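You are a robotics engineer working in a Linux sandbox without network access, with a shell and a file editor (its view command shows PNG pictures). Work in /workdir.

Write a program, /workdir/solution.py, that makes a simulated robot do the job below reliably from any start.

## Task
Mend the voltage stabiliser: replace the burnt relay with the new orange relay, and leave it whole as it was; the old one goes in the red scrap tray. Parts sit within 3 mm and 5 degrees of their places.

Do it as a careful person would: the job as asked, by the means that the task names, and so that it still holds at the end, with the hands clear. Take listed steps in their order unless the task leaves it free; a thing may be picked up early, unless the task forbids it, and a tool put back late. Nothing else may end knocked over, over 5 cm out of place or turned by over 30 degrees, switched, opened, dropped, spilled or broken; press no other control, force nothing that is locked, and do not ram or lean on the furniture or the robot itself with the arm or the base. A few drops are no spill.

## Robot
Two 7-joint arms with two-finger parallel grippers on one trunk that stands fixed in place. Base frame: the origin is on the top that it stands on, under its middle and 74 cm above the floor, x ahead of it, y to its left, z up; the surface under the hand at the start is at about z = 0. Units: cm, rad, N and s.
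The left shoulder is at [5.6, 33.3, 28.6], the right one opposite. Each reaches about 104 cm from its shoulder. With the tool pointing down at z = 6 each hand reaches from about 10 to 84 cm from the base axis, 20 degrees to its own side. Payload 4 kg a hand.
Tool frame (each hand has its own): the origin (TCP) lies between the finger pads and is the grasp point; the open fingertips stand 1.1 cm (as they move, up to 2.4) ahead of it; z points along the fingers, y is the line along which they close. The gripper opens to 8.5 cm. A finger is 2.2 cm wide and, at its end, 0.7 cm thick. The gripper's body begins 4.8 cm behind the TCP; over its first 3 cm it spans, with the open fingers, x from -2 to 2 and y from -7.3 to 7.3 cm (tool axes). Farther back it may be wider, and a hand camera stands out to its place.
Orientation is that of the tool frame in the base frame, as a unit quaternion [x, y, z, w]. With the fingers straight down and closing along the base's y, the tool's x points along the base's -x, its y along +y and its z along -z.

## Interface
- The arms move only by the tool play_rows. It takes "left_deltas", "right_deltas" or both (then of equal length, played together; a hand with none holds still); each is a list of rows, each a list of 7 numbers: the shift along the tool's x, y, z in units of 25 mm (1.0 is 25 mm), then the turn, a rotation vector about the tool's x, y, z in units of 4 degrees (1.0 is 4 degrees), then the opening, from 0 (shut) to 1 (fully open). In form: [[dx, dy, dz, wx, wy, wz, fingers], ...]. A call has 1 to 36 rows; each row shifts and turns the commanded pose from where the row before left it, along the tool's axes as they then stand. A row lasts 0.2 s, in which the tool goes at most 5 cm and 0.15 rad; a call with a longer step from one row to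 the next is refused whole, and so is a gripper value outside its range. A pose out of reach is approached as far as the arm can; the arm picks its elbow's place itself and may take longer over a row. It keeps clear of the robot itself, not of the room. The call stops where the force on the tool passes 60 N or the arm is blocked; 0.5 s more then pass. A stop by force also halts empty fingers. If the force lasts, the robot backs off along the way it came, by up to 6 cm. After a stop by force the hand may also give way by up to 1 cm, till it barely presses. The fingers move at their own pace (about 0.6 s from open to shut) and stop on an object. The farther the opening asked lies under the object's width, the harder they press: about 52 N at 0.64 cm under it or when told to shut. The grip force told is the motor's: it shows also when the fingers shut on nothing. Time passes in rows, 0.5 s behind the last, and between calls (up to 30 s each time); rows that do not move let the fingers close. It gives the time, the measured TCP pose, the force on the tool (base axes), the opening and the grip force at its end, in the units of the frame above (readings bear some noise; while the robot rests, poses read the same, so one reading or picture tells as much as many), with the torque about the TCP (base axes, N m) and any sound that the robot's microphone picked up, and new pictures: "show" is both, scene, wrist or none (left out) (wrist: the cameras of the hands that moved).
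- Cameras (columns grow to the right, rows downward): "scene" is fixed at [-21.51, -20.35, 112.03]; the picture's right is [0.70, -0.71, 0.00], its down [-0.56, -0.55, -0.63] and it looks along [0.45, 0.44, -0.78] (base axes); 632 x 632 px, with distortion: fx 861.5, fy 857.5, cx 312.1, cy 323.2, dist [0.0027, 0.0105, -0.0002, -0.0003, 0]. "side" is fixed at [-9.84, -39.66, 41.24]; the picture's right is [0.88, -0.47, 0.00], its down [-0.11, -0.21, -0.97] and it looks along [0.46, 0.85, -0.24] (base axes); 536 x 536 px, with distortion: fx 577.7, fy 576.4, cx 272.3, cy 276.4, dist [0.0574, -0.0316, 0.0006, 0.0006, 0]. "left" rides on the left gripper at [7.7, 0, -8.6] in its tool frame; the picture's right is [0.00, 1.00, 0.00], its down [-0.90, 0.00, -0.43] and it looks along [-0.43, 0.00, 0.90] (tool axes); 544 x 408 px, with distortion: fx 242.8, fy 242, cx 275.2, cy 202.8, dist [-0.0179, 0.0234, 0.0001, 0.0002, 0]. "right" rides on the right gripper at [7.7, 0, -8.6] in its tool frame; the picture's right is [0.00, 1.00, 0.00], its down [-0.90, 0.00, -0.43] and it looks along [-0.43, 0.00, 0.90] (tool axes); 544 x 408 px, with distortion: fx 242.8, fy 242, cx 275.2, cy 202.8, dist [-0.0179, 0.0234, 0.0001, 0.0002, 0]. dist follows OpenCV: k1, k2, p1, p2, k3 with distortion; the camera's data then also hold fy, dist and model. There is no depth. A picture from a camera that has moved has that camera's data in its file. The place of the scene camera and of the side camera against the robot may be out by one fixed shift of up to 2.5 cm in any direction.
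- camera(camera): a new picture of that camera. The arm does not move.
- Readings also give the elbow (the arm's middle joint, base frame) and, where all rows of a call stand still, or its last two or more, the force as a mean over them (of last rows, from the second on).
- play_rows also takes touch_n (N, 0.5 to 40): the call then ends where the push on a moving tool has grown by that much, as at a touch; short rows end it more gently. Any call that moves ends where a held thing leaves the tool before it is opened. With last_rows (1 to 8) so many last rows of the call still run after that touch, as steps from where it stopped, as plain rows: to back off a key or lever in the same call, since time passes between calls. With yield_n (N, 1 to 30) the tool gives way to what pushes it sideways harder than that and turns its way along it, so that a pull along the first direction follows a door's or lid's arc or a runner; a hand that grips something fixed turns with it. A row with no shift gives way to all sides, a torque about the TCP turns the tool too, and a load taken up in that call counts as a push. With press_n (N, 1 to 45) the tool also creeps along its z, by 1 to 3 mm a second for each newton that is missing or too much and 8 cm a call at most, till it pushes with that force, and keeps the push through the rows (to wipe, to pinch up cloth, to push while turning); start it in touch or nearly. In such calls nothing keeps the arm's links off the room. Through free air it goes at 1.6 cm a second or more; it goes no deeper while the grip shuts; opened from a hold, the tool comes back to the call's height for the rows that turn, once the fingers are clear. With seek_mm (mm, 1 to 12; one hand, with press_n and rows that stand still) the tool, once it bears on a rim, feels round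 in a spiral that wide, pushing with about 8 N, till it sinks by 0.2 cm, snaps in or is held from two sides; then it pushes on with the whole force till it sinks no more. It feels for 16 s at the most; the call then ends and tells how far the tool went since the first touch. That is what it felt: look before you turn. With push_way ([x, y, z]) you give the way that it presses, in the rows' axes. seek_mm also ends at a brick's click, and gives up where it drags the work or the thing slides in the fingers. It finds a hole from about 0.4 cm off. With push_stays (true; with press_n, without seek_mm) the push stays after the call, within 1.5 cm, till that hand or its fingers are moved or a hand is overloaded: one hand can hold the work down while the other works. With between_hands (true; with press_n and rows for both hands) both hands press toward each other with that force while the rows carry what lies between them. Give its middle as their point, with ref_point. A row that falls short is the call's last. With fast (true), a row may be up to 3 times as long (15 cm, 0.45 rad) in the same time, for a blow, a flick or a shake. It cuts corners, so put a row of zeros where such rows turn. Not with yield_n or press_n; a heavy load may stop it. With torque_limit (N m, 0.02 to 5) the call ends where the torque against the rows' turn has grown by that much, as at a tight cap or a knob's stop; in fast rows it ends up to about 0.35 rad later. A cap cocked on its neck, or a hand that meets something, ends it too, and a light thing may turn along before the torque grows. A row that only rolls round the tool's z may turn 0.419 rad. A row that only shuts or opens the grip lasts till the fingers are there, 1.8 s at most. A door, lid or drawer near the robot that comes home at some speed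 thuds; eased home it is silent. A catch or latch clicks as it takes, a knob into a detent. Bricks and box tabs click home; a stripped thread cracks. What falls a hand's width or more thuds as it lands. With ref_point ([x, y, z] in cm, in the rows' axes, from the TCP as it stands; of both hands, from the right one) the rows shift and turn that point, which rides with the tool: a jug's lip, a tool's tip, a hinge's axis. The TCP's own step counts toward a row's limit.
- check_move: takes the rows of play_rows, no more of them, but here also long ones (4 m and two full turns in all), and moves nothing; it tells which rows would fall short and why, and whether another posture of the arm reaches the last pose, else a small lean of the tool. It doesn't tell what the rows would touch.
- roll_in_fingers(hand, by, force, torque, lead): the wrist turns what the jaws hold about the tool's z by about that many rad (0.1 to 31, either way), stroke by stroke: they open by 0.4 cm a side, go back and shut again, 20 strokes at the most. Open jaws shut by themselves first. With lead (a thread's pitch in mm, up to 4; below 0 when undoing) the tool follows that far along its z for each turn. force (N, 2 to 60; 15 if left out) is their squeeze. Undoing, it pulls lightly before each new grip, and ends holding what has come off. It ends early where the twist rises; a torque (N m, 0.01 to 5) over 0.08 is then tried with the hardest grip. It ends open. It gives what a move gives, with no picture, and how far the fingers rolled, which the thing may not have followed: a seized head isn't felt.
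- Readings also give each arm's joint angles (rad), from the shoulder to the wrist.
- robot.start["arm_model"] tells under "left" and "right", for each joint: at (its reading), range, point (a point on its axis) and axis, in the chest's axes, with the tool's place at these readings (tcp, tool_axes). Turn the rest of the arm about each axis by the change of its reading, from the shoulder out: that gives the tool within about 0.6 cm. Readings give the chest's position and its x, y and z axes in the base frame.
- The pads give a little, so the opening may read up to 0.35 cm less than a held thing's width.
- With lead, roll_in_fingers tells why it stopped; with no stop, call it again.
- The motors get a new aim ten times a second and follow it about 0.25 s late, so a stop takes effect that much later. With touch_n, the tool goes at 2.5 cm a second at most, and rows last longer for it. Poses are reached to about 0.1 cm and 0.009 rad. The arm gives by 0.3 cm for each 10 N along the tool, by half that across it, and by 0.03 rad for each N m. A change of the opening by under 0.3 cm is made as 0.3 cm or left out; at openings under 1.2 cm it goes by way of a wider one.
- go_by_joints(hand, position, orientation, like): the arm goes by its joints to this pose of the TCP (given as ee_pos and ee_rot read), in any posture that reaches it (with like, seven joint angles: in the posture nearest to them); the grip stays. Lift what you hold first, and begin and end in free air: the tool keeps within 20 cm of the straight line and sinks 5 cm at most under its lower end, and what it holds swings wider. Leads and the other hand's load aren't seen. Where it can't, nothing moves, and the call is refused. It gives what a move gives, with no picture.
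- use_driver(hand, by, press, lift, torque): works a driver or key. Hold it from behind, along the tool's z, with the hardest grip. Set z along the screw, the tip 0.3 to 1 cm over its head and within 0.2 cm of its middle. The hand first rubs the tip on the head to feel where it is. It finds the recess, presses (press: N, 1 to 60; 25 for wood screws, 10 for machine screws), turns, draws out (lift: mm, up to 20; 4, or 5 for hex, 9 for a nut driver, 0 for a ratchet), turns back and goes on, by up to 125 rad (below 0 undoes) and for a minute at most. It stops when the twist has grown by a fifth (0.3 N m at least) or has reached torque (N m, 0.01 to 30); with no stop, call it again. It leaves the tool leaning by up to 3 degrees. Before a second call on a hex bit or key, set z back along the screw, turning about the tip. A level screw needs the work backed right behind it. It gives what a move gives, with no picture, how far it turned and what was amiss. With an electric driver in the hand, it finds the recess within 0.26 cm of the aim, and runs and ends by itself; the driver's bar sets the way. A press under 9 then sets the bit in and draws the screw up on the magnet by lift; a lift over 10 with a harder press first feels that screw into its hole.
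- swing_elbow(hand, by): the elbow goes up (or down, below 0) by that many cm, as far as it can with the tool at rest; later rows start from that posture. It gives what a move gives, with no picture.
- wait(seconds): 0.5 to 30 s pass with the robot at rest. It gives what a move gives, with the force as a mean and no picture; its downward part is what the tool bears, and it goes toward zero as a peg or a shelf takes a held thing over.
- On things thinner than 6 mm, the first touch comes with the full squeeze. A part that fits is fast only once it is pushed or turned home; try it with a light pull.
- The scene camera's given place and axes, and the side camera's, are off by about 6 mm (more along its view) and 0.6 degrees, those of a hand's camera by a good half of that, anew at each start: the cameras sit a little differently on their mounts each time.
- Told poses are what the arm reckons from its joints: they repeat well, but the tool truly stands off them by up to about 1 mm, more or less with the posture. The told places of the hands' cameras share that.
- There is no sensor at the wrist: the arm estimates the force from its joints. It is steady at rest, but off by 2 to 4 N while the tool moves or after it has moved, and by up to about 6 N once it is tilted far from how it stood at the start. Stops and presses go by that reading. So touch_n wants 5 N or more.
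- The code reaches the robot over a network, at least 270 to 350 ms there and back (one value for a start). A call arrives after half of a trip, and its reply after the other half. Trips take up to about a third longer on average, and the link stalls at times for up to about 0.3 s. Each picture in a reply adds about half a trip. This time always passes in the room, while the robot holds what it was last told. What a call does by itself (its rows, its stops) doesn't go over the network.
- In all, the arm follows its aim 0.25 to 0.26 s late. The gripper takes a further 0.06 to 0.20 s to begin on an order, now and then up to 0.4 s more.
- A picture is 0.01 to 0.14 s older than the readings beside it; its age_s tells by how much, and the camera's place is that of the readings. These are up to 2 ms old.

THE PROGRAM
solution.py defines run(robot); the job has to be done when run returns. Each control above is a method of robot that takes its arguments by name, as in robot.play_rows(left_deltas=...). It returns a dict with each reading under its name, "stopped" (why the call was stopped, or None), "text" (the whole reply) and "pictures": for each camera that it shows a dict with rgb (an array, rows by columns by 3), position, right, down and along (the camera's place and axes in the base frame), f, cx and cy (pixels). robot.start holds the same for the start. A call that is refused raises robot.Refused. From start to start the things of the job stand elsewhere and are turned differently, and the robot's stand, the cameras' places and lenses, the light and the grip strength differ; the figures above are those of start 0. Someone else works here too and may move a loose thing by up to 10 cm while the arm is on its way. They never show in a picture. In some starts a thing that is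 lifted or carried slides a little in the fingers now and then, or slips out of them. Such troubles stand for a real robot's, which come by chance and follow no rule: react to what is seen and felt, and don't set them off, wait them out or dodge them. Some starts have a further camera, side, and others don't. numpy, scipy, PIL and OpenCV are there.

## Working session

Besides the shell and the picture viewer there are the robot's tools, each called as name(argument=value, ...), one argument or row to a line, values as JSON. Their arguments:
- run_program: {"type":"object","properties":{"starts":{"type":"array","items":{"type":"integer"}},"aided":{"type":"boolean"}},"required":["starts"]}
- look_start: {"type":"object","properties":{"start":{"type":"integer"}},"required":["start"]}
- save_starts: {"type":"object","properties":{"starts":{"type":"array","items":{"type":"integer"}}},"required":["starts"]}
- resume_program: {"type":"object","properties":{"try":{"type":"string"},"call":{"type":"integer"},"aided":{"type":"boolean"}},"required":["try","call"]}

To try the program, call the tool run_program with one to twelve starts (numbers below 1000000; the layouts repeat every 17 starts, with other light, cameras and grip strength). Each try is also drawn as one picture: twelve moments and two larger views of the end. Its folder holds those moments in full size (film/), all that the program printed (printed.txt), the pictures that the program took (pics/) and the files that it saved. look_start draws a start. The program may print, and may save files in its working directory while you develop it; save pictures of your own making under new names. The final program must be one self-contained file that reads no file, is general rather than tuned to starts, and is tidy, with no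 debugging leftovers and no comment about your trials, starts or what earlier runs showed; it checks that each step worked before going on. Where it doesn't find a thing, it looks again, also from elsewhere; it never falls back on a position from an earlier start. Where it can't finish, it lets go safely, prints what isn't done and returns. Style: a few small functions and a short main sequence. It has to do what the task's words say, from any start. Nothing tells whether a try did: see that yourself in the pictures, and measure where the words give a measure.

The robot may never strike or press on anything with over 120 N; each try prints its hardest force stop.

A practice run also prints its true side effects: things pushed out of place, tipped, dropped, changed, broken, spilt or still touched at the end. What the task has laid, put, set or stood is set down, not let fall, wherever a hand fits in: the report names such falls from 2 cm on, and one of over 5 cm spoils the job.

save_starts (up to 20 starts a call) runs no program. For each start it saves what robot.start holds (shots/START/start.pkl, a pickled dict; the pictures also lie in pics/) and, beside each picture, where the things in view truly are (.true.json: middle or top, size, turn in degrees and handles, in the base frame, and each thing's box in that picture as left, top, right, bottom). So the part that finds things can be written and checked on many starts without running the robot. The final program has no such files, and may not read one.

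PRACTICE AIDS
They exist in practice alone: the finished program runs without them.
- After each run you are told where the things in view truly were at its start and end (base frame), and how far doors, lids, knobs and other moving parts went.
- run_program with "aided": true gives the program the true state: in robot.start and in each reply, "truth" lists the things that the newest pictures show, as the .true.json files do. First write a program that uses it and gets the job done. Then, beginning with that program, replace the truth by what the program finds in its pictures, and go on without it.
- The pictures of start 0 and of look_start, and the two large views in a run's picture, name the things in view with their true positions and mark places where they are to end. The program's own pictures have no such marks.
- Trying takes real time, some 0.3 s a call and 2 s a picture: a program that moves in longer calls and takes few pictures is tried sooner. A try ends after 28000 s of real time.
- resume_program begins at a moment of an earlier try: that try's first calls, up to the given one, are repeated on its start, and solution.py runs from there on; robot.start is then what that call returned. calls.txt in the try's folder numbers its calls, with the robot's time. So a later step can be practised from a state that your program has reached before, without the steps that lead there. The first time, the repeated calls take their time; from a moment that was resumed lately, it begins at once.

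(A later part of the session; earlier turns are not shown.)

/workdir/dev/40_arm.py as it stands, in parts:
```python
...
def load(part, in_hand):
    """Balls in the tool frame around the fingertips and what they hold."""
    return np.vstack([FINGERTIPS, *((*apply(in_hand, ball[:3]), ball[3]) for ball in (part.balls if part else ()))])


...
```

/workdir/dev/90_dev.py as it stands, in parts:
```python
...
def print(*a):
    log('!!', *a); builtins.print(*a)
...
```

run_program(
  starts=[204,205,206,207,208,1001,20011,30017,132,400009,500010,777777],
)

```text
start 204: the program ran to its end; ended at 393 s after 150 calls; force stops 0; side effects: none; picture: runs/056_start204/film.png
truly, at the start (base frame, cm): voltage stabiliser middle [24.1, 20.8, 3.9], turned -88.0 degrees; orange relay middle [23.9, 25.8, 9.1], turned 92.0 degrees; orange relay middle [24.3, 15.8, 9.1], turned 92.0 degrees; orange relay middle [39.0, 14.0, 1.2], turned -97.0 degrees; clear cover middle [24.1, 20.8, 10.8], turned -88.0 degrees; burnt relay middle [24.1, 20.8, 9.1], turned 92.0 degrees; red scrap tray top [28.3, 40.0, 0.4], turned 90.0 degrees; leaflet middle [56.5, 19.2, 13.3], turned -98.0 degrees; orange pack cover middle [46.3, -15.5, 6.6], turned -90.0 degrees; yellow banana plug middle [40.7, 58.2, 0.6], turned 90.0 degrees; red scrap tray middle [28.3, 40.0, 1.5], turned -90.0 degrees; relay block middle [26.8, 4.0, 0.8], turned -90.0 degrees; yellow banana plug middle [40.7, 63.4, 0.6], turned 90.0 degrees; yellow banana lead middle [28.5, 60.8, 0.3]; cell holder middle [36.3, -15.5, 0.9], turned -90.0 degrees; black banana plug middle [40.7, 70.2, 0.6], turned 90.0 degrees
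truly, at the end (base frame, cm): voltage stabiliser middle [24.1, 20.8, 3.9], turned -88.0 degrees; orange relay middle [23.9, 25.8, 9.1], turned 92.0 degrees; orange relay middle [24.3, 15.8, 9.1], turned 92.0 degrees; orange relay middle [24.1, 20.8, 9.1], turned 92.0 degrees; clear cover middle [24.1, 20.8, 10.8], turned -88.0 degrees; burnt relay middle [28.2, 39.8, 2.6], turned 150.0 degrees; red scrap tray top [28.3, 40.0, 0.4], turned 90.0 degrees; relay block middle [26.8, 4.0, 0.8], turned -90.0 degrees; teal cell middle [31.6, -45.8, 3.8], turned -60.0 degrees; teal cell middle [27.0, -45.8, 3.8], turned 160.0 degrees; red scrap tray middle [28.3, 40.0, 1.5], turned -90.0 degrees; teal cell middle [31.6, -50.0, 3.8], turned 80.0 degrees; teal cell middle [27.0, -50.0, 3.8], turned 90.0 degrees; teal cell middle [31.6, -54.2, 3.8], turned 10.0 degrees; blue spacer middle [37.3, -32.5, 1.5], turned 90.0 degrees; fuse block middle [39.8, -38.7, 0.7], turned -90.0 degrees
The stabiliser is mended.

start 205: the program ran to its end; ended at 404 s after 153 calls; force stops 0; side effects: none; picture: runs/056_start205/film.png
truly, at the start (base frame, cm): voltage stabiliser middle [36.0, 22.4, 3.9], turned -84.0 degrees; orange relay middle [35.5, 27.4, 9.1], turned 96.0 degrees; orange relay middle [36.6, 17.4, 9.1], turned 96.0 degrees; orange relay middle [22.7, 26.3, 1.2], turned 53.0 degrees; clear cover middle [36.0, 22.4, 10.8], turned -84.0 degrees; burnt relay middle [36.0, 22.4, 9.1], turned 96.0 degrees; red scrap tray top [28.3, 40.0, 0.4], turned 90.0 degrees; orange pack cover middle [46.3, -15.5, 6.6], turned -90.0 degrees; relay block middle [26.8, 4.0, 0.8], turned -90.0 degrees; leaflet middle [55.2, 16.5, 13.3], turned -88.0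 degrees; cell holder middle [36.3, -15.5, 0.9], turned -90.0 degrees; cell holder middle [26.8, -15.5, 0.9], turned -90.0 degrees; yellow banana plug middle [40.7, 58.2, 0.6], turned 90.0 degrees; red scrap tray middle [28.3, 40.0, 1.5], turned -90.0 degrees; yellow banana plug middle [40.7, 63.4, 0.6], turned 90.0 degrees; yellow banana lead middle [28.4, 60.8, 0.3]
truly, at the end (base frame, cm): voltage stabiliser middle [36.0, 22.4, 3.9], turned -84.0 degrees; orange relay middle [35.5, 27.4, 9.1], turned 96.0 degrees; orange relay middle [36.6, 17.4, 9.1], turned 96.0 degrees; orange relay middle [36.0, 22.4, 9.1], turned 96.0 degrees; clear cover middle [36.0, 22.4, 10.8], turned -84.0 degrees; burnt relay middle [28.2, 39.9, 2.6], turned 61.0 degrees; red scrap tray top [28.3, 40.0, 0.4], turned 90.0 degrees; leaflet middle [55.2, 16.5, 13.3], turned -88.0 degrees; teal cell middle [31.6, -45.8, 3.8], turned -60.0 degrees; teal cell middle [27.0, -45.8, 3.8], turned 160.0 degrees; red scrap tray middle [28.3, 40.0, 1.5], turned -90.0 degrees; teal cell middle [31.6, -50.0, 3.8], turned 80.0 degrees; relay block middle [26.8, 4.0, 0.8], turned -90.0 degrees; teal cell middle [27.0, -50.0, 3.8], turned 90.0 degrees; teal cell middle [31.6, -54.2, 3.8], turned 10.0 degrees; blue spacer middle [37.3, -32.5, 1.5], turned 90.0 degrees
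The stabiliser is mended.

start 206: the program ran to its end; ended at 350 s after 134 calls; force stops 0; side effects: none; picture: runs/056_start206/film.png
truly, at the start (base frame, cm): voltage stabiliser middle [21.8, 20.2, 3.9], turned -96.0 degrees; orange relay middle [22.3, 25.2, 9.1], turned 84.0 degrees; orange relay middle [21.2, 15.3, 9.1], turned 84.0 degrees; orange relay middle [39.3, 32.8, 1.2], turned -31.0 degrees; clear cover middle [21.8, 20.2, 10.8], turned -96.0 degrees; burnt relay middle [21.8, 20.2, 9.1], turned 84.0 degrees; red scrap tray top [28.3, 40.0, 0.4], turned 90.0 degrees; leaflet middle [58.4, 20.2, 13.3], turned -98.0 degrees; orange pack cover middle [46.3, -15.5, 6.6], turned -90.0 degrees; relay block middle [26.8, 4.0, 0.8], turned -90.0 degrees; cell holder middle [36.3, -15.5, 0.9], turned -90.0 degrees; red scrap tray middle [28.3, 40.0, 1.5], turned -90.0 degrees; cell holder middle [26.8, -15.5, 0.9], turned -90.0 degrees; yellow banana plug middle [40.7, 58.2, 0.6], turned 90.0 degrees; yellow banana lead middle [28.4, 60.8, 0.3]; yellow banana plug middle [40.7, 63.4, 0.6], turned 90.0 degrees
truly, at the end (base frame, cm): voltage stabiliser middle [21.8, 20.3, 3.9], turned -96.0 degrees; orange relay middle [22.3, 25.3, 9.1], turned 84.0 degrees; orange relay middle [21.2, 15.3, 9.1], turned 84.0 degrees; orange relay middle [21.8, 20.3, 9.1], turned 84.0 degrees; clear cover middle [21.8, 20.3, 10.8], turned -96.0 degrees; burnt relay middle [28.5, 40.0, 2.6], turned 120.0 degrees; red scrap tray top [28.3, 40.0, 0.4], turned 90.0 degrees; relay block middle [26.8, 4.0, 0.8], turned -90.0 degrees; teal cell middle [31.6, -45.8, 3.8], turned -60.0 degrees; teal cell middle [27.0, -45.8, 3.8], turned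 160.0 degrees; teal cell middle [31.6, -50.0, 3.8], turned 80.0 degrees; teal cell middle [27.0, -50.0, 3.8], turned 90.0 degrees; red scrap tray middle [28.3, 40.0, 1.5], turned -90.0 degrees; teal cell middle [31.6, -54.2, 3.8], turned 10.0 degrees; blue spacer middle [37.3, -32.5, 1.5], turned 90.0 degrees; cell block middle [29.3, -50.0, 1.2], turned -90.0 degrees
The stabiliser is mended.

start 207: the program ran to its end; ended at 1970 s after 676 calls; force stops 0; side effects: none; picture: runs/056_start207/film.png
truly, at the start (base frame, cm): voltage stabiliser middle [19.4, 18.8, 3.9], turned -93.0 degrees; orange relay middle [19.7, 23.7, 9.1], turned 87.0 degrees; orange relay middle [19.2, 13.8, 9.1], turned 87.0 degrees; orange relay middle [26.3, -5.4, 1.2], turned 51.0 degrees; clear cover middle [19.4, 18.8, 10.8], turned -93.0 degrees; burnt relay middle [19.4, 18.8, 9.1], turned 87.0 degrees; red scrap tray top [23.3, 40.0, 0.4], turned 90.0 degrees; orange pack cover middle [41.3, -15.5, 6.6], turned -90.0 degrees; leaflet middle [51.2, 19.9, 13.3], turned -77.0 degrees; relay block middle [21.8, 4.0, 0.8], turned -90.0 degrees; cell holder middle [31.3, -15.5, 0.9], turned -90.0 degrees; yellow banana plug middle [35.7, 58.2, 0.6], turned 90.0 degrees; yellow banana plug middle [35.7, 63.4, 0.6], turned 90.0 degrees; cell holder middle [21.8, -15.5, 0.9], turned -90.0 degrees; red scrap tray middle [23.3, 40.0, 1.5], turned -90.0 degrees; yellow banana lead middle [23.4, 60.8, 0.3]
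truly, at the end (base frame, cm): voltage stabiliser middle [19.4, 18.8, 3.9], turned -93.0 degrees; orange relay middle [19.7, 23.7, 9.1], turned 87.0 degrees; orange relay middle [19.2, 13.8, 9.1], turned 87.0 degrees; orange relay middle [19.4, 18.8, 9.1], turned 87.0 degrees; clear cover middle [19.4, 18.8, 10.8], turned -93.0 degrees; burnt relay middle [23.2, 40.0, 2.6], turned 150.0 degrees; relay block middle [21.8, 4.1, 0.8], turned -89.0 degrees; teal cell middle [26.6, -45.8, 3.8], turned -60.0 degrees; teal cell middle [26.6, -50.0, 3.8], turned 80.0 degrees; teal cell middle [22.0, -45.8, 3.8], turned 160.0 degrees; red scrap tray middle [23.3, 40.0, 1.5], turned -90.0 degrees; teal cell middle [22.0, -50.0, 3.8], turned 90.0 degrees; teal cell middle [26.6, -54.2, 3.8], turned 10.0 degrees; fuse block middle [34.8, -38.7, 0.7], turned -90.0 degrees; green contact board middle [36.0, -50.0, 2.1], turned -90.0 degrees; blue spacer middle [32.3, -32.5, 1.5], turned 90.0 degrees
Trouble: the new relay has left the fingers.
Trouble: the new relay is not where it was.
Trouble: the new relay has left the fingers.
Trouble: the new relay did not go between the fingers.
Trouble: the new relay did not go between the fingers.
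Trouble: the new relay did not go between the fingers.
Trouble: the new relay did not go between the fingers.
Trouble: the new relay did not go between the fingers.
Trouble: the new relay did not go between the fingers.
Trouble: the new relay did not go between the fingers.
Trouble: the new relay did not go between the fingers.
Trouble: the new relay did not go between the fingers.
Trouble: the new relay did not go between the fingers.
Trouble: the new relay did not go between the fingers.
Trouble: the new relay did not go between the fingers.
Trouble: the new relay did not go between the fingers.
Trouble: the new relay did not go between the fingers.
Trouble: the new relay did not go between the fingers.
Trouble: the new relay did not go between the fingers.
Trouble: the cover has left the fingers.
Trouble: the cover was not found.
The stabiliser is mended.

start 208: the program ran to its end; ended at 506 s after 190 calls; force stops 0; side effects: none; picture: runs/056_start208/film.png
truly, at the start (base frame, cm): voltage stabiliser middle [19.0, 20.6, 3.9], turned -94.0 degrees; orange relay middle [19.3, 25.6, 9.1], turned 86.0 degrees; orange relay middle [18.6, 15.7, 9.1], turned 86.0 degrees; orange relay middle [30.9, 13.6, 1.2], turned -143.0 degrees; clear cover middle [19.0, 20.6, 10.8], turned -94.0 degrees; burnt relay middle [19.0, 20.6, 9.1], turned 86.0 degrees; red scrap tray top [35.5, 25.5, 0.4], turned 59.0 degrees; relay block middle [26.8, 4.0, 0.8], turned -90.0 degrees; orange pack cover middle [46.3, -15.5, 6.6], turned -90.0 degrees; leaflet middle [59.4, 23.1, 13.3], turned -80.0 degrees; red scrap tray middle [35.5, 25.5, 1.5], turned -121.0 degrees; cell holder middle [36.3, -15.5, 0.9], turned -90.0 degrees; cell holder middle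 [26.8, -15.5, 0.9], turned -90.0 degrees; yellow banana plug middle [40.7, 58.2, 0.6], turned 90.0 degrees; yellow banana plug middle [40.7, 63.4, 0.6], turned 90.0 degrees; yellow banana lead middle [28.5, 60.8, 0.3]
truly, at the end (base frame, cm): voltage stabiliser middle [19.0, 20.6, 3.9], turned -94.0 degrees; orange relay middle [19.3, 25.6, 9.1], turned 86.0 degrees; orange relay middle [18.7, 15.7, 9.1], turned 86.0 degrees; orange relay middle [19.0, 20.6, 9.1], turned 86.0 degrees; clear cover middle [19.0, 20.6, 10.8], turned -94.0 degrees; burnt relay middle [35.8, 25.6, 2.6], turned 89.0 degrees; red scrap tray top [35.5, 25.5, 0.4], turned 59.0 degrees; red scrap tray middle [35.5, 25.5, 1.5], turned -121.0 degrees; relay block middle [26.8, 4.0, 0.8], turned -90.0 degrees; teal cell middle [31.6, -45.8, 3.8], turned -60.0 degrees; teal cell middle [27.0, -45.8, 3.8], turned 160.0 degrees; teal cell middle [31.6, -50.0, 3.8], turned 80.0 degrees; teal cell middle [27.0, -50.0, 3.8], turned 90.0 degrees; teal cell middle [31.6, -54.2, 3.8], turned 10.0 degrees; blue spacer middle [37.3, -32.5, 1.5], turned 90.0 degrees; cell block middle [29.3, -50.0, 1.2], turned -90.0 degrees
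Trouble: the new relay is not where it was.
The stabiliser is mended.

start 1001: the program ran to its end; ended at 559 s after 209 calls; force stops 0; side effects: none; picture: runs/056_start1001/film.png
truly, at the start (base frame, cm): voltage stabiliser middle [22.5, 19.8, 3.9], turned -83.0 degrees; orange relay middle [21.9, 24.7, 9.1], turned 97.0 degrees; orange relay middle [23.1, 14.8, 9.1], turned 97.0 degrees; orange relay middle [10.8, 12.1, 1.2], turned -31.0 degrees; clear cover middle [22.5, 19.8, 10.8], turned -83.0 degrees; burnt relay middle [22.5, 19.8, 9.1], turned 97.0 degrees; red scrap tray top [28.3, 40.0, 0.4], turned 90.0 degrees; orange pack cover middle [46.3, -15.5, 6.6], turned -90.0 degrees; leaflet middle [54.5, 14.0, 13.3], turned -93.0 degrees; yellow banana plug middle [40.7, 58.2, 0.6], turned 90.0 degrees; relay block middle [26.8, 4.0, 0.8], turned -90.0 degrees; red scrap tray middle [28.3, 40.0, 1.5], turned -90.0 degrees; yellow banana lead middle [28.4, 60.8, 0.3]; yellow banana plug middle [40.7, 63.4, 0.6], turned 90.0 degrees; cell holder middle [36.3, -15.5, 0.9], turned -90.0 degrees; cell holder middle [26.8, -15.5, 0.9], turned -90.0 degrees
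truly, at the end (base frame, cm): voltage stabiliser middle [22.5, 19.8, 3.9], turned -83.0 degrees; orange relay middle [21.9, 24.7, 9.1], turned 97.0 degrees; orange relay middle [23.1, 14.8, 9.1], turned 97.0 degrees; orange relay middle [22.5, 19.8, 9.1], turned 97.0 degrees; clear cover middle [22.5, 19.8, 10.8], turned -83.0 degrees; burnt relay middle [28.4, 40.0, 2.6], turned 150.0 degrees; red scrap tray top [28.3, 40.0, 0.4], turned 90.0 degrees; relay block middle [26.8, 4.0, 0.8], turned -90.0 degrees; teal cell middle [31.6, -45.8, 3.8], turned -60.0 degrees; teal cell middle [27.0, -45.8, 3.8], turned 160.0 degrees; teal cell middle [31.6, -50.0, 3.8], turned 80.0 degrees; teal cell middle [27.0, -50.0, 3.8], turned 90.0 degrees; red scrap tray middle [28.3, 40.0, 1.5], turned -90.0 degrees; teal cell middle [31.6, -54.2, 3.8], turned 10.0 degrees; blue spacer middle [37.3, -32.5, 1.5], turned 90.0 degrees; cell block middle [29.3, -50.0, 1.2], turned -90.0 degrees
Trouble: the new relay is not where it was.
The stabiliser is mended.

start 20011: the program ran to its end; ended at 440 s after 169 calls; force stops 0; side effects: none; picture: runs/056_start20011/film.png
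truly, at the start (base frame, cm): voltage stabiliser middle [21.8, 20.2, 3.9], turned -96.0 degrees; orange relay middle [22.4, 25.2, 9.1], turned 84.0 degrees; orange relay middle [21.2, 15.3, 9.1], turned 84.0 degrees; orange relay middle [39.3, 32.8, 1.2], turned -31.0 degrees; clear cover middle [21.8, 20.2, 10.8], turned -96.0 degrees; burnt relay middle [21.8, 20.2, 9.1], turned 84.0 degrees; red scrap tray top [28.3, 40.0, 0.4], turned 90.0 degrees; orange pack cover middle [46.3, -15.5, 6.6], turned -90.0 degrees; relay block middle [26.8, 4.0, 0.8], turned -90.0 degrees; leaflet middle [58.4, 20.1, 13.3], turned -98.0 degrees; cell holder middle [36.3, -15.5, 0.9], turned -90.0 degrees; cell holder middle [26.8, -15.5, 0.9], turned -90.0 degrees; yellow banana plug middle [40.7, 58.2, 0.6], turned 90.0 degrees; yellow banana plug middle [40.7, 63.4, 0.6], turned 90.0 degrees; yellow banana lead middle [28.5, 60.8, 0.3]; blue spacer middle [37.3, -27.5, 1.5], turned 90.0 degrees
truly, at the end (base frame, cm): voltage stabiliser middle [21.8, 20.2, 3.9], turned -96.0 degrees; orange relay middle [22.4, 25.2, 9.1], turned 84.0 degrees; orange relay middle [21.2, 15.3, 9.1], turned 84.0 degrees; orange relay middle [21.8, 20.2, 9.1], turned 84.0 degrees; clear cover middle [21.8, 20.2, 10.8], turned -96.0 degrees; burnt relay middle [28.6, 40.2, 2.6], turned 120.0 degrees; red scrap tray top [28.3, 40.0, 0.4], turned 90.0 degrees; relay block middle [26.8, 4.0, 0.8], turned -90.0 degrees; teal cell middle [31.6, -45.8, 3.8], turned -60.0 degrees; teal cell middle [27.0, -45.8, 3.8], turned 160.0 degrees; teal cell middle [31.6, -50.0, 3.8], turned 80.0 degrees; teal cell middle [27.0, -50.0, 3.8], turned 90.0 degrees; red scrap tray middle [28.3, 40.0, 1.5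], turned -90.0 degrees; teal cell middle [31.6, -54.2, 3.8], turned 10.0 degrees; blue spacer middle [37.3, -32.5, 1.5], turned 90.0 degrees; cell block middle [29.3, -50.0, 1.2], turned -90.0 degrees
Trouble: the new relay is not where it was.
The stabiliser is mended.

start 30017: the program ran to its end; ended at 416 s after 151 calls; force stops 0; side effects: none; picture: runs/056_start30017/film.png
truly, at the start (base frame, cm): voltage stabiliser middle [32.6, 36.0, 3.9], turned -65.0 degrees; orange relay middle [30.4, 40.6, 9.1], turned 115.0 degrees; orange relay middle [34.7, 31.5, 9.1], turned 115.0 degrees; orange relay middle [18.7, 26.1, 1.2], turned 119.0 degrees; clear cover middle [32.6, 36.0, 10.8], turned -65.0 degrees; burnt relay middle [32.6, 36.0, 9.1], turned 115.0 degrees; red scrap tray top [28.3, 55.0, 0.4], turned 90.0 degrees; orange pack cover middle [46.3, -0.5, 6.6], turned -90.0 degrees; cell holder middle [36.3, -0.5, 0.9], turned -90.0 degrees; leaflet middle [55.0, 30.2, 13.3], turned -93.0 degrees; cell holder middle [26.8, -0.5, 0.9], turned -90.0 degrees; black thumb nut middle [43.3, -12.5, 0.8], turned 90.0 degrees; blue spacer middle [37.3, -12.5, 1.5], turned 90.0 degrees; relay block middle [26.8, 19.0, 0.8], turned -90.0 degrees; leaflet middle [63.2, -17.5, 13.3], turned -90.0 degrees; red scrap tray middle [28.3, 55.0, 1.5], turned -90.0 degrees
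truly, at the end (base frame, cm): voltage stabiliser middle [32.3, 36.0, 3.9], turned -65.0 degrees; orange relay middle [30.2, 40.5, 9.1], turned 115.0 degrees; orange relay middle [34.5, 31.5, 9.1], turned 115.0 degrees; orange relay middle [32.3, 36.0, 9.1], turned 115.0 degrees; clear cover middle [32.3, 36.0, 10.8], turned -65.0 degrees; burnt relay middle [28.5, 54.9, 2.6], turned 120.0 degrees; red scrap tray top [28.3, 55.0, 0.4], turned 90.0 degrees; leaflet middle [55.0, 30.2, 13.3], turned -93.0 degrees; relay block middle [26.8, 19.0, 0.8], turned -90.0 degrees; teal cell middle [31.6, -39.2, 3.8], turned 10.0 degrees; teal cell middle [31.6, -35.0, 3.8], turned 80.0 degrees; red scrap tray middle [28.3, 55.0, 1.5], turned -90.0 degrees; teal cell middle [27.0, -35.0, 3.8], turned 90.0 degrees; teal cell middle [31.6, -30.8, 3.8], turned -60.0 degrees; teal cell middle [27.0, -30.8, 3.8], turned 160.0 degrees; cell block middle [29.3, -35.0, 1.2], turned -90.0 degrees
The stabiliser is mended.

start 132: the program ran to its end; ended at 406 s after 154 calls; force stops 0; side effects: none; picture: runs/056_start132/film.png
truly, at the start (base frame, cm): voltage stabiliser middle [28.6, 27.0, 3.9], turned -72.0 degrees; orange relay middle [27.0, 31.8, 9.1], turned 108.0 degrees; orange relay middle [30.1, 22.3, 9.1], turned 108.0 degrees; orange relay middle [0.9, 21.4, 1.2], turned 159.0 degrees; clear cover middle [28.6, 27.0, 10.8], turned -72.0 degrees; burnt relay middle [28.6, 27.0, 9.1], turned 108.0 degrees; red scrap tray top [23.3, 45.0, 0.4], turned 90.0 degrees; orange pack cover middle [41.3, -10.5, 6.6], turned -90.0 degrees; leaflet middle [53.2, 25.1, 13.3], turned -93.0 degrees; cell holder middle [31.3, -10.5, 0.9], turned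 -90.0 degrees; relay block middle [21.8, 9.0, 0.8], turned -90.0 degrees; cell holder middle [21.8, -10.5, 0.9], turned -90.0 degrees; yellow banana plug middle [35.7, 63.2, 0.6], turned 90.0 degrees; red scrap tray middle [23.3, 45.0, 1.5], turned -90.0 degrees; black thumb nut middle [38.3, -22.5, 0.8], turned 90.0 degrees; blue spacer middle [32.3, -22.5, 1.5], turned 90.0 degrees
truly, at the end (base frame, cm): voltage stabiliser middle [28.6, 27.0, 3.9], turned -72.0 degrees; orange relay middle [27.0, 31.8, 9.1], turned 108.0 degrees; orange relay middle [30.1, 22.3, 9.1], turned 108.0 degrees; orange relay middle [28.6, 27.1, 9.1], turned 108.0 degrees; clear cover middle [28.6, 27.0, 10.8], turned -72.0 degrees; burnt relay middle [23.3, 45.0, 2.6], turned 151.0 degrees; red scrap tray top [23.3, 45.0, 0.4], turned 90.0 degrees; leaflet middle [53.2, 25.1, 13.3], turned -93.0 degrees; red scrap tray middle [23.3, 45.0, 1.5], turned -90.0 degrees; teal cell middle [26.6, -40.8, 3.8], turned -60.0 degrees; teal cell middle [26.6, -45.0, 3.8], turned 80.0 degrees; relay block middle [21.8, 9.0, 0.8], turned -90.0 degrees; teal cell middle [26.6, -49.2, 3.8], turned 10.0 degrees; teal cell middle [22.0, -40.8, 3.8], turned 160.0 degrees; teal cell middle [22.0, -45.0, 3.8], turned 90.0 degrees; green contact board middle [36.0, -45.0, 2.1], turned -90.0 degrees
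The stabiliser is mended.

start 400009: the program ran to its end; ended at 439 s after 163 calls; force stops 0; side effects: none; picture: runs/056_start400009/film.png
truly, at the start (base frame, cm): voltage stabiliser middle [28.6, 28.2, 3.9], turned -85.0 degrees; orange relay middle [28.1, 33.2, 9.1], turned 95.0 degrees; orange relay middle [29.0, 23.2, 9.1], turned 95.0 degrees; orange relay middle [40.3, 19.5, 1.2], turned -108.0 degrees; clear cover middle [28.6, 28.2, 10.8], turned -85.0 degrees; burnt relay middle [28.6, 28.2, 9.1], turned 95.0 degrees; red scrap tray top [28.3, 45.0, 0.4], turned 90.0 degrees; orange pack cover middle [46.3, -10.5, 6.6], turned -90.0 degrees; cell holder middle [36.3, -10.5, 0.9], turned -90.0 degrees; relay block middle [26.8, 9.0, 0.8], turned -90.0 degrees; cell holder middle [26.8, -10.5, 0.9], turned -90.0 degrees; leaflet middle [54.9, 24.1, 13.3], turned -89.0 degrees; blue spacer middle [37.3, -22.5, 1.5], turned 90.0 degrees; black thumb nut middle [43.3, -22.5, 0.8], turned 90.0 degrees; red scrap tray middle [28.3, 45.0, 1.5], turned -90.0 degrees; blue spacer middle [37.3, -27.5, 1.5], turned 90.0 degrees
truly, at the end (base frame, cm): voltage stabiliser middle [28.6, 28.2, 3.9], turned -85.0 degrees; orange relay middle [28.1, 33.2, 9.1], turned 95.0 degrees; orange relay middle [29.0, 23.2, 9.1], turned 95.0 degrees; orange relay middle [28.6, 28.2, 9.1], turned 95.0 degrees; clear cover middle [28.6, 28.2, 10.8], turned -85.0 degrees; burnt relay middle [28.5, 45.1, 2.6], turned 120.0 degrees; red scrap tray top [28.3, 45.0, 0.4], turned 90.0 degrees; red scrap tray middle [28.3, 45.0, 1.5], turned -90.0 degrees; leaflet middle [54.9, 24.1, 13.3], turned -89.0 degrees; teal cell middle [31.6, -40.8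, 3.8], turned -60.0 degrees; teal cell middle [31.6, -45.0, 3.8], turned 80.0 degrees; teal cell middle [27.0, -40.8, 3.8], turned 160.0 degrees; teal cell middle [27.0, -45.0, 3.8], turned 90.0 degrees; teal cell middle [31.6, -49.2, 3.8], turned 10.0 degrees; relay block middle [26.8, 9.0, 0.8], turned -90.0 degrees; cell block middle [29.3, -45.0, 1.2], turned -90.0 degrees
The stabiliser is mended.

start 500010: the program ran to its end; ended at 352 s after 136 calls; force stops 0; side effects: none; picture: runs/056_start500010/film.png
truly, at the start (base frame, cm): voltage stabiliser middle [20.0, 14.4, 3.9], turned -92.0 degrees; orange relay middle [20.1, 19.4, 9.1], turned 88.0 degrees; orange relay middle [19.8, 9.4, 9.1], turned 88.0 degrees; orange relay middle [33.2, 1.0, 1.2], turned -55.0 degrees; clear cover middle [20.0, 14.4, 10.8], turned -92.0 degrees; burnt relay middle [20.0, 14.4, 9.1], turned 88.0 degrees; red scrap tray top [23.3, 35.0, 0.4], turned 90.0 degrees; leaflet middle [49.4, 11.2, 13.3], turned -96.0 degrees; orange pack cover middle [41.3, -20.5, 6.6], turned -90.0 degrees; relay block middle [21.8, -1.0, 0.8], turned -90.0 degrees; yellow banana plug middle [35.7, 58.4, 0.6], turned 90.0 degrees; black banana plug middle [35.7, 65.2, 0.6], turned 90.0 degrees; yellow banana plug middle [35.7, 53.2, 0.6], turned 90.0 degrees; black banana plug middle [35.7, 70.4, 0.6], turned 90.0 degrees; wiring chart middle [59.9, 73.8, 13.3], turned -90.0 degrees; cell holder middle [31.3, -20.5, 0.9], turned -90.0 degrees
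truly, at the end (base frame, cm): voltage stabiliser middle [19.9, 14.4, 3.9], turned -92.0 degrees; orange relay middle [20.1, 19.4, 9.1], turned 88.0 degrees; orange relay middle [19.8, 9.4, 9.1], turned 88.0 degrees; orange relay middle [19.9, 14.4, 9.1], turned 88.0 degrees; clear cover middle [19.9, 14.4, 10.8], turned -92.0 degrees; burnt relay middle [23.2, 35.1, 2.6], turned -150.0 degrees; red scrap tray top [23.3, 35.0, 0.4], turned 90.0 degrees; relay block middle [21.8, -1.0, 0.8], turned -90.0 degrees; red scrap tray middle [23.3, 35.0, 1.5], turned -90.0 degrees; teal cell middle [26.6, -50.8, 3.8], turned -60.0 degrees; leaflet middle [49.4, 11.2, 13.3], turned -96.0 degrees; blue spacer middle [32.3, -37.5, 1.5], turned 90.0 degrees; teal cell middle [22.0, -50.8, 3.8], turned 160.0 degrees; teal cell middle [26.6, -55.0, 3.8], turned 80.0 degrees; fuse block middle [34.8, -43.7, 0.7], turned -90.0 degrees; black thumb nut middle [38.3, -38.0, 0.8], turned 90.0 degrees
The stabiliser is mended.

start 777777: the program ran to its end; ended at 354 s after 136 calls; force stops 0; side effects: none; picture: runs/056_start777777/film.png
truly, at the start (base frame, cm): voltage stabiliser middle [34.9, 22.6, 3.9], turned -94.0 degrees; orange relay middle [35.3, 27.6, 9.1], turned 86.0 degrees; orange relay middle [34.6, 17.7, 9.1], turned 86.0 degrees; orange relay middle [34.2, -0.4, 1.2], turned -86.0 degrees; clear cover middle [34.9, 22.6, 10.8], turned -94.0 degrees; burnt relay middle [34.9, 22.6, 9.1], turned 86.0 degrees; red scrap tray top [28.3, 40.0, 0.4], turned 90.0 degrees; relay block middle [26.8, 4.0, 0.8], turned -90.0 degrees; orange pack cover middle [46.3, -15.5, 6.6], turned -90.0 degrees; cell holder middle [36.3, -15.5,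 0.9], turned -90.0 degrees; leaflet middle [57.7, 24.4, 13.3], turned -86.0 degrees; cell holder middle [26.8, -15.5, 0.9], turned -90.0 degrees; red scrap tray middle [28.3, 40.0, 1.5], turned -90.0 degrees; yellow banana plug middle [40.7, 58.2, 0.6], turned 90.0 degrees; blue spacer middle [37.3, -27.5, 1.5], turned 90.0 degrees; yellow banana plug middle [40.7, 63.4, 0.6], turned 90.0 degrees
truly, at the end (base frame, cm): voltage stabiliser middle [34.9, 22.6, 3.9], turned -94.0 degrees; orange relay middle [35.3, 27.6, 9.1], turned 86.0 degrees; orange relay middle [34.6, 17.7, 9.1], turned 86.0 degrees; orange relay middle [34.9, 22.6, 9.1], turned 86.0 degrees; clear cover middle [34.9, 22.6, 10.8], turned -94.0 degrees; burnt relay middle [28.2, 40.0, 2.6], turned 60.0 degrees; red scrap tray top [28.3, 40.0, 0.4], turned 90.0 degrees; leaflet middle [57.7, 24.4, 13.3], turned -86.0 degrees; teal cell middle [31.6, -45.8, 3.8], turned -60.0 degrees; red scrap tray middle [28.3, 40.0, 1.5], turned -90.0 degrees; teal cell middle [27.0, -45.8, 3.8], turned 160.0 degrees; teal cell middle [31.6, -50.0, 3.8], turned 80.0 degrees; relay block middle [26.8, 4.0, 0.8], turned -90.0 degrees; teal cell middle [27.0, -50.0, 3.8], turned 90.0 degrees; teal cell middle [31.6, -54.2, 3.8], turned 10.0 degrees; blue spacer middle [37.3, -32.5, 1.5], turned 90.0 degrees
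The stabiliser is mended.
```

```bash
cd /workdir; python - <<'EOF'
import glob,cv2,json,numpy as np
fs=sorted(f for f in glob.glob('runs/056_start207/pics/*left.png') if '/000_' not in f)
print(len(fs))
low=[]
for i,f in enumerate(fs):
    p=json.load(open(f[:-3]+'json'))
    if p['position'][2]<24.5: low.append(i); print(i,np.round(p['position']).astype(int).tolist(),end='; ')
sel=low[4:40:3]
ims=[cv2.putText(cv2.resize(cv2.imread(fs[i]),None,fx=.75,fy=.75),str(i),(4,16),0,.6,(0,255,255),2) for i in sel]
while len(ims)%4: ims.append(ims[0]*0)
cv2.imwrite('tmp/m.png',np.vstack([np.hstack(ims[k:k+4]) for k in range(0,len(ims),4)]))
EOF
```

```text
169
5 [39, 23, 24]; 8 [29, 25, 21]; 9 [34, -3, 21]; 10 [20, -11, 21]; 11 [19, 0, 16]; 12 [19, 0, 10]; 16 [40, 4, 21]; 17 [28, -6, 21]; 18 [21, 2, 14]; 22 [34, -4, 22]; 23 [23, -11, 21]; 24 [32, -5, 20]; 25 [32, -5, 14]; 29 [27, 0, 21]; 30 [12, -6, 21]; 31 [31, 0, 12]; 35 [27, 0, 21]; 36 [12, -6, 21]; 37 [20, -1, 20]; 41 [27, 0, 21]; 42 [12, -6, 21]; 43 [25, 0, 19]; 47 [27, 0, 21]; 48 [12, -6, 21]; 49 [12, -2, 18]; 53 [27, 0, 21]; 54 [12, -6, 21]; 55 [31, 0, 12]; 59 [27, 0, 21]; 60 [12, -6, 21]; 61 [20, -1, 20]; 65 [27, 0, 21]; 66 [12, -6, 21]; 67 [25, 0, 19]; 71 [27, 0, 21]; 72 [12, -6, 21]; 73 [12, -2, 18]; 77 [27, 0, 21]; 78 [12, -6, 21]; 79 [31, 0, 12]; 83 [27, 0, 21]; 84 [12, -6, 21]; 85 [20, -1, 20]; 89 [27, 0, 21]; 90 [12, -6, 21]; 91 [25, 0, 19]; 95 [27, 0, 21]; 96 [12, -6, 21]; 97 [12, -1, 18]; 101 [27, 0, 21]; 102 [12, -6, 21]; 103 [31, 0, 12]; 107 [27, 0, 21]; 108 [12, -6, 21]; 109 [20, -1, 20]; 113 [27, 0, 21]; 114 [12, -6, 21]; 115 [25, 0, 19]; 119 [27, 0, 21]; 120 [12, -6, 21]; 121 [12, -2, 18]; 125 [27, 0, 21]; 126 [12, -6, 21]; 127 [19, -9, 17]; 128 [20, -9, 11]; 129 [39, -1, 17]; 130 [38, 14, 12]; 131 [38, 14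, 6]; 132 [30, 2, 21]; 134 [19, 11, 24]; 154 [20, 26, 24]; 157 [19, 8, 21]; 158 [19, 8, 15]; 159 [33, 35, 15]; 160 [33, 34, 15]; 161 [42, 1, 14]; 162 [42, 1, 9]; 163 [19, 8, 21]; 164 [19, 8, 18]; 165 [34, 30, 24]; 166 [34, 30, 17]; 
```

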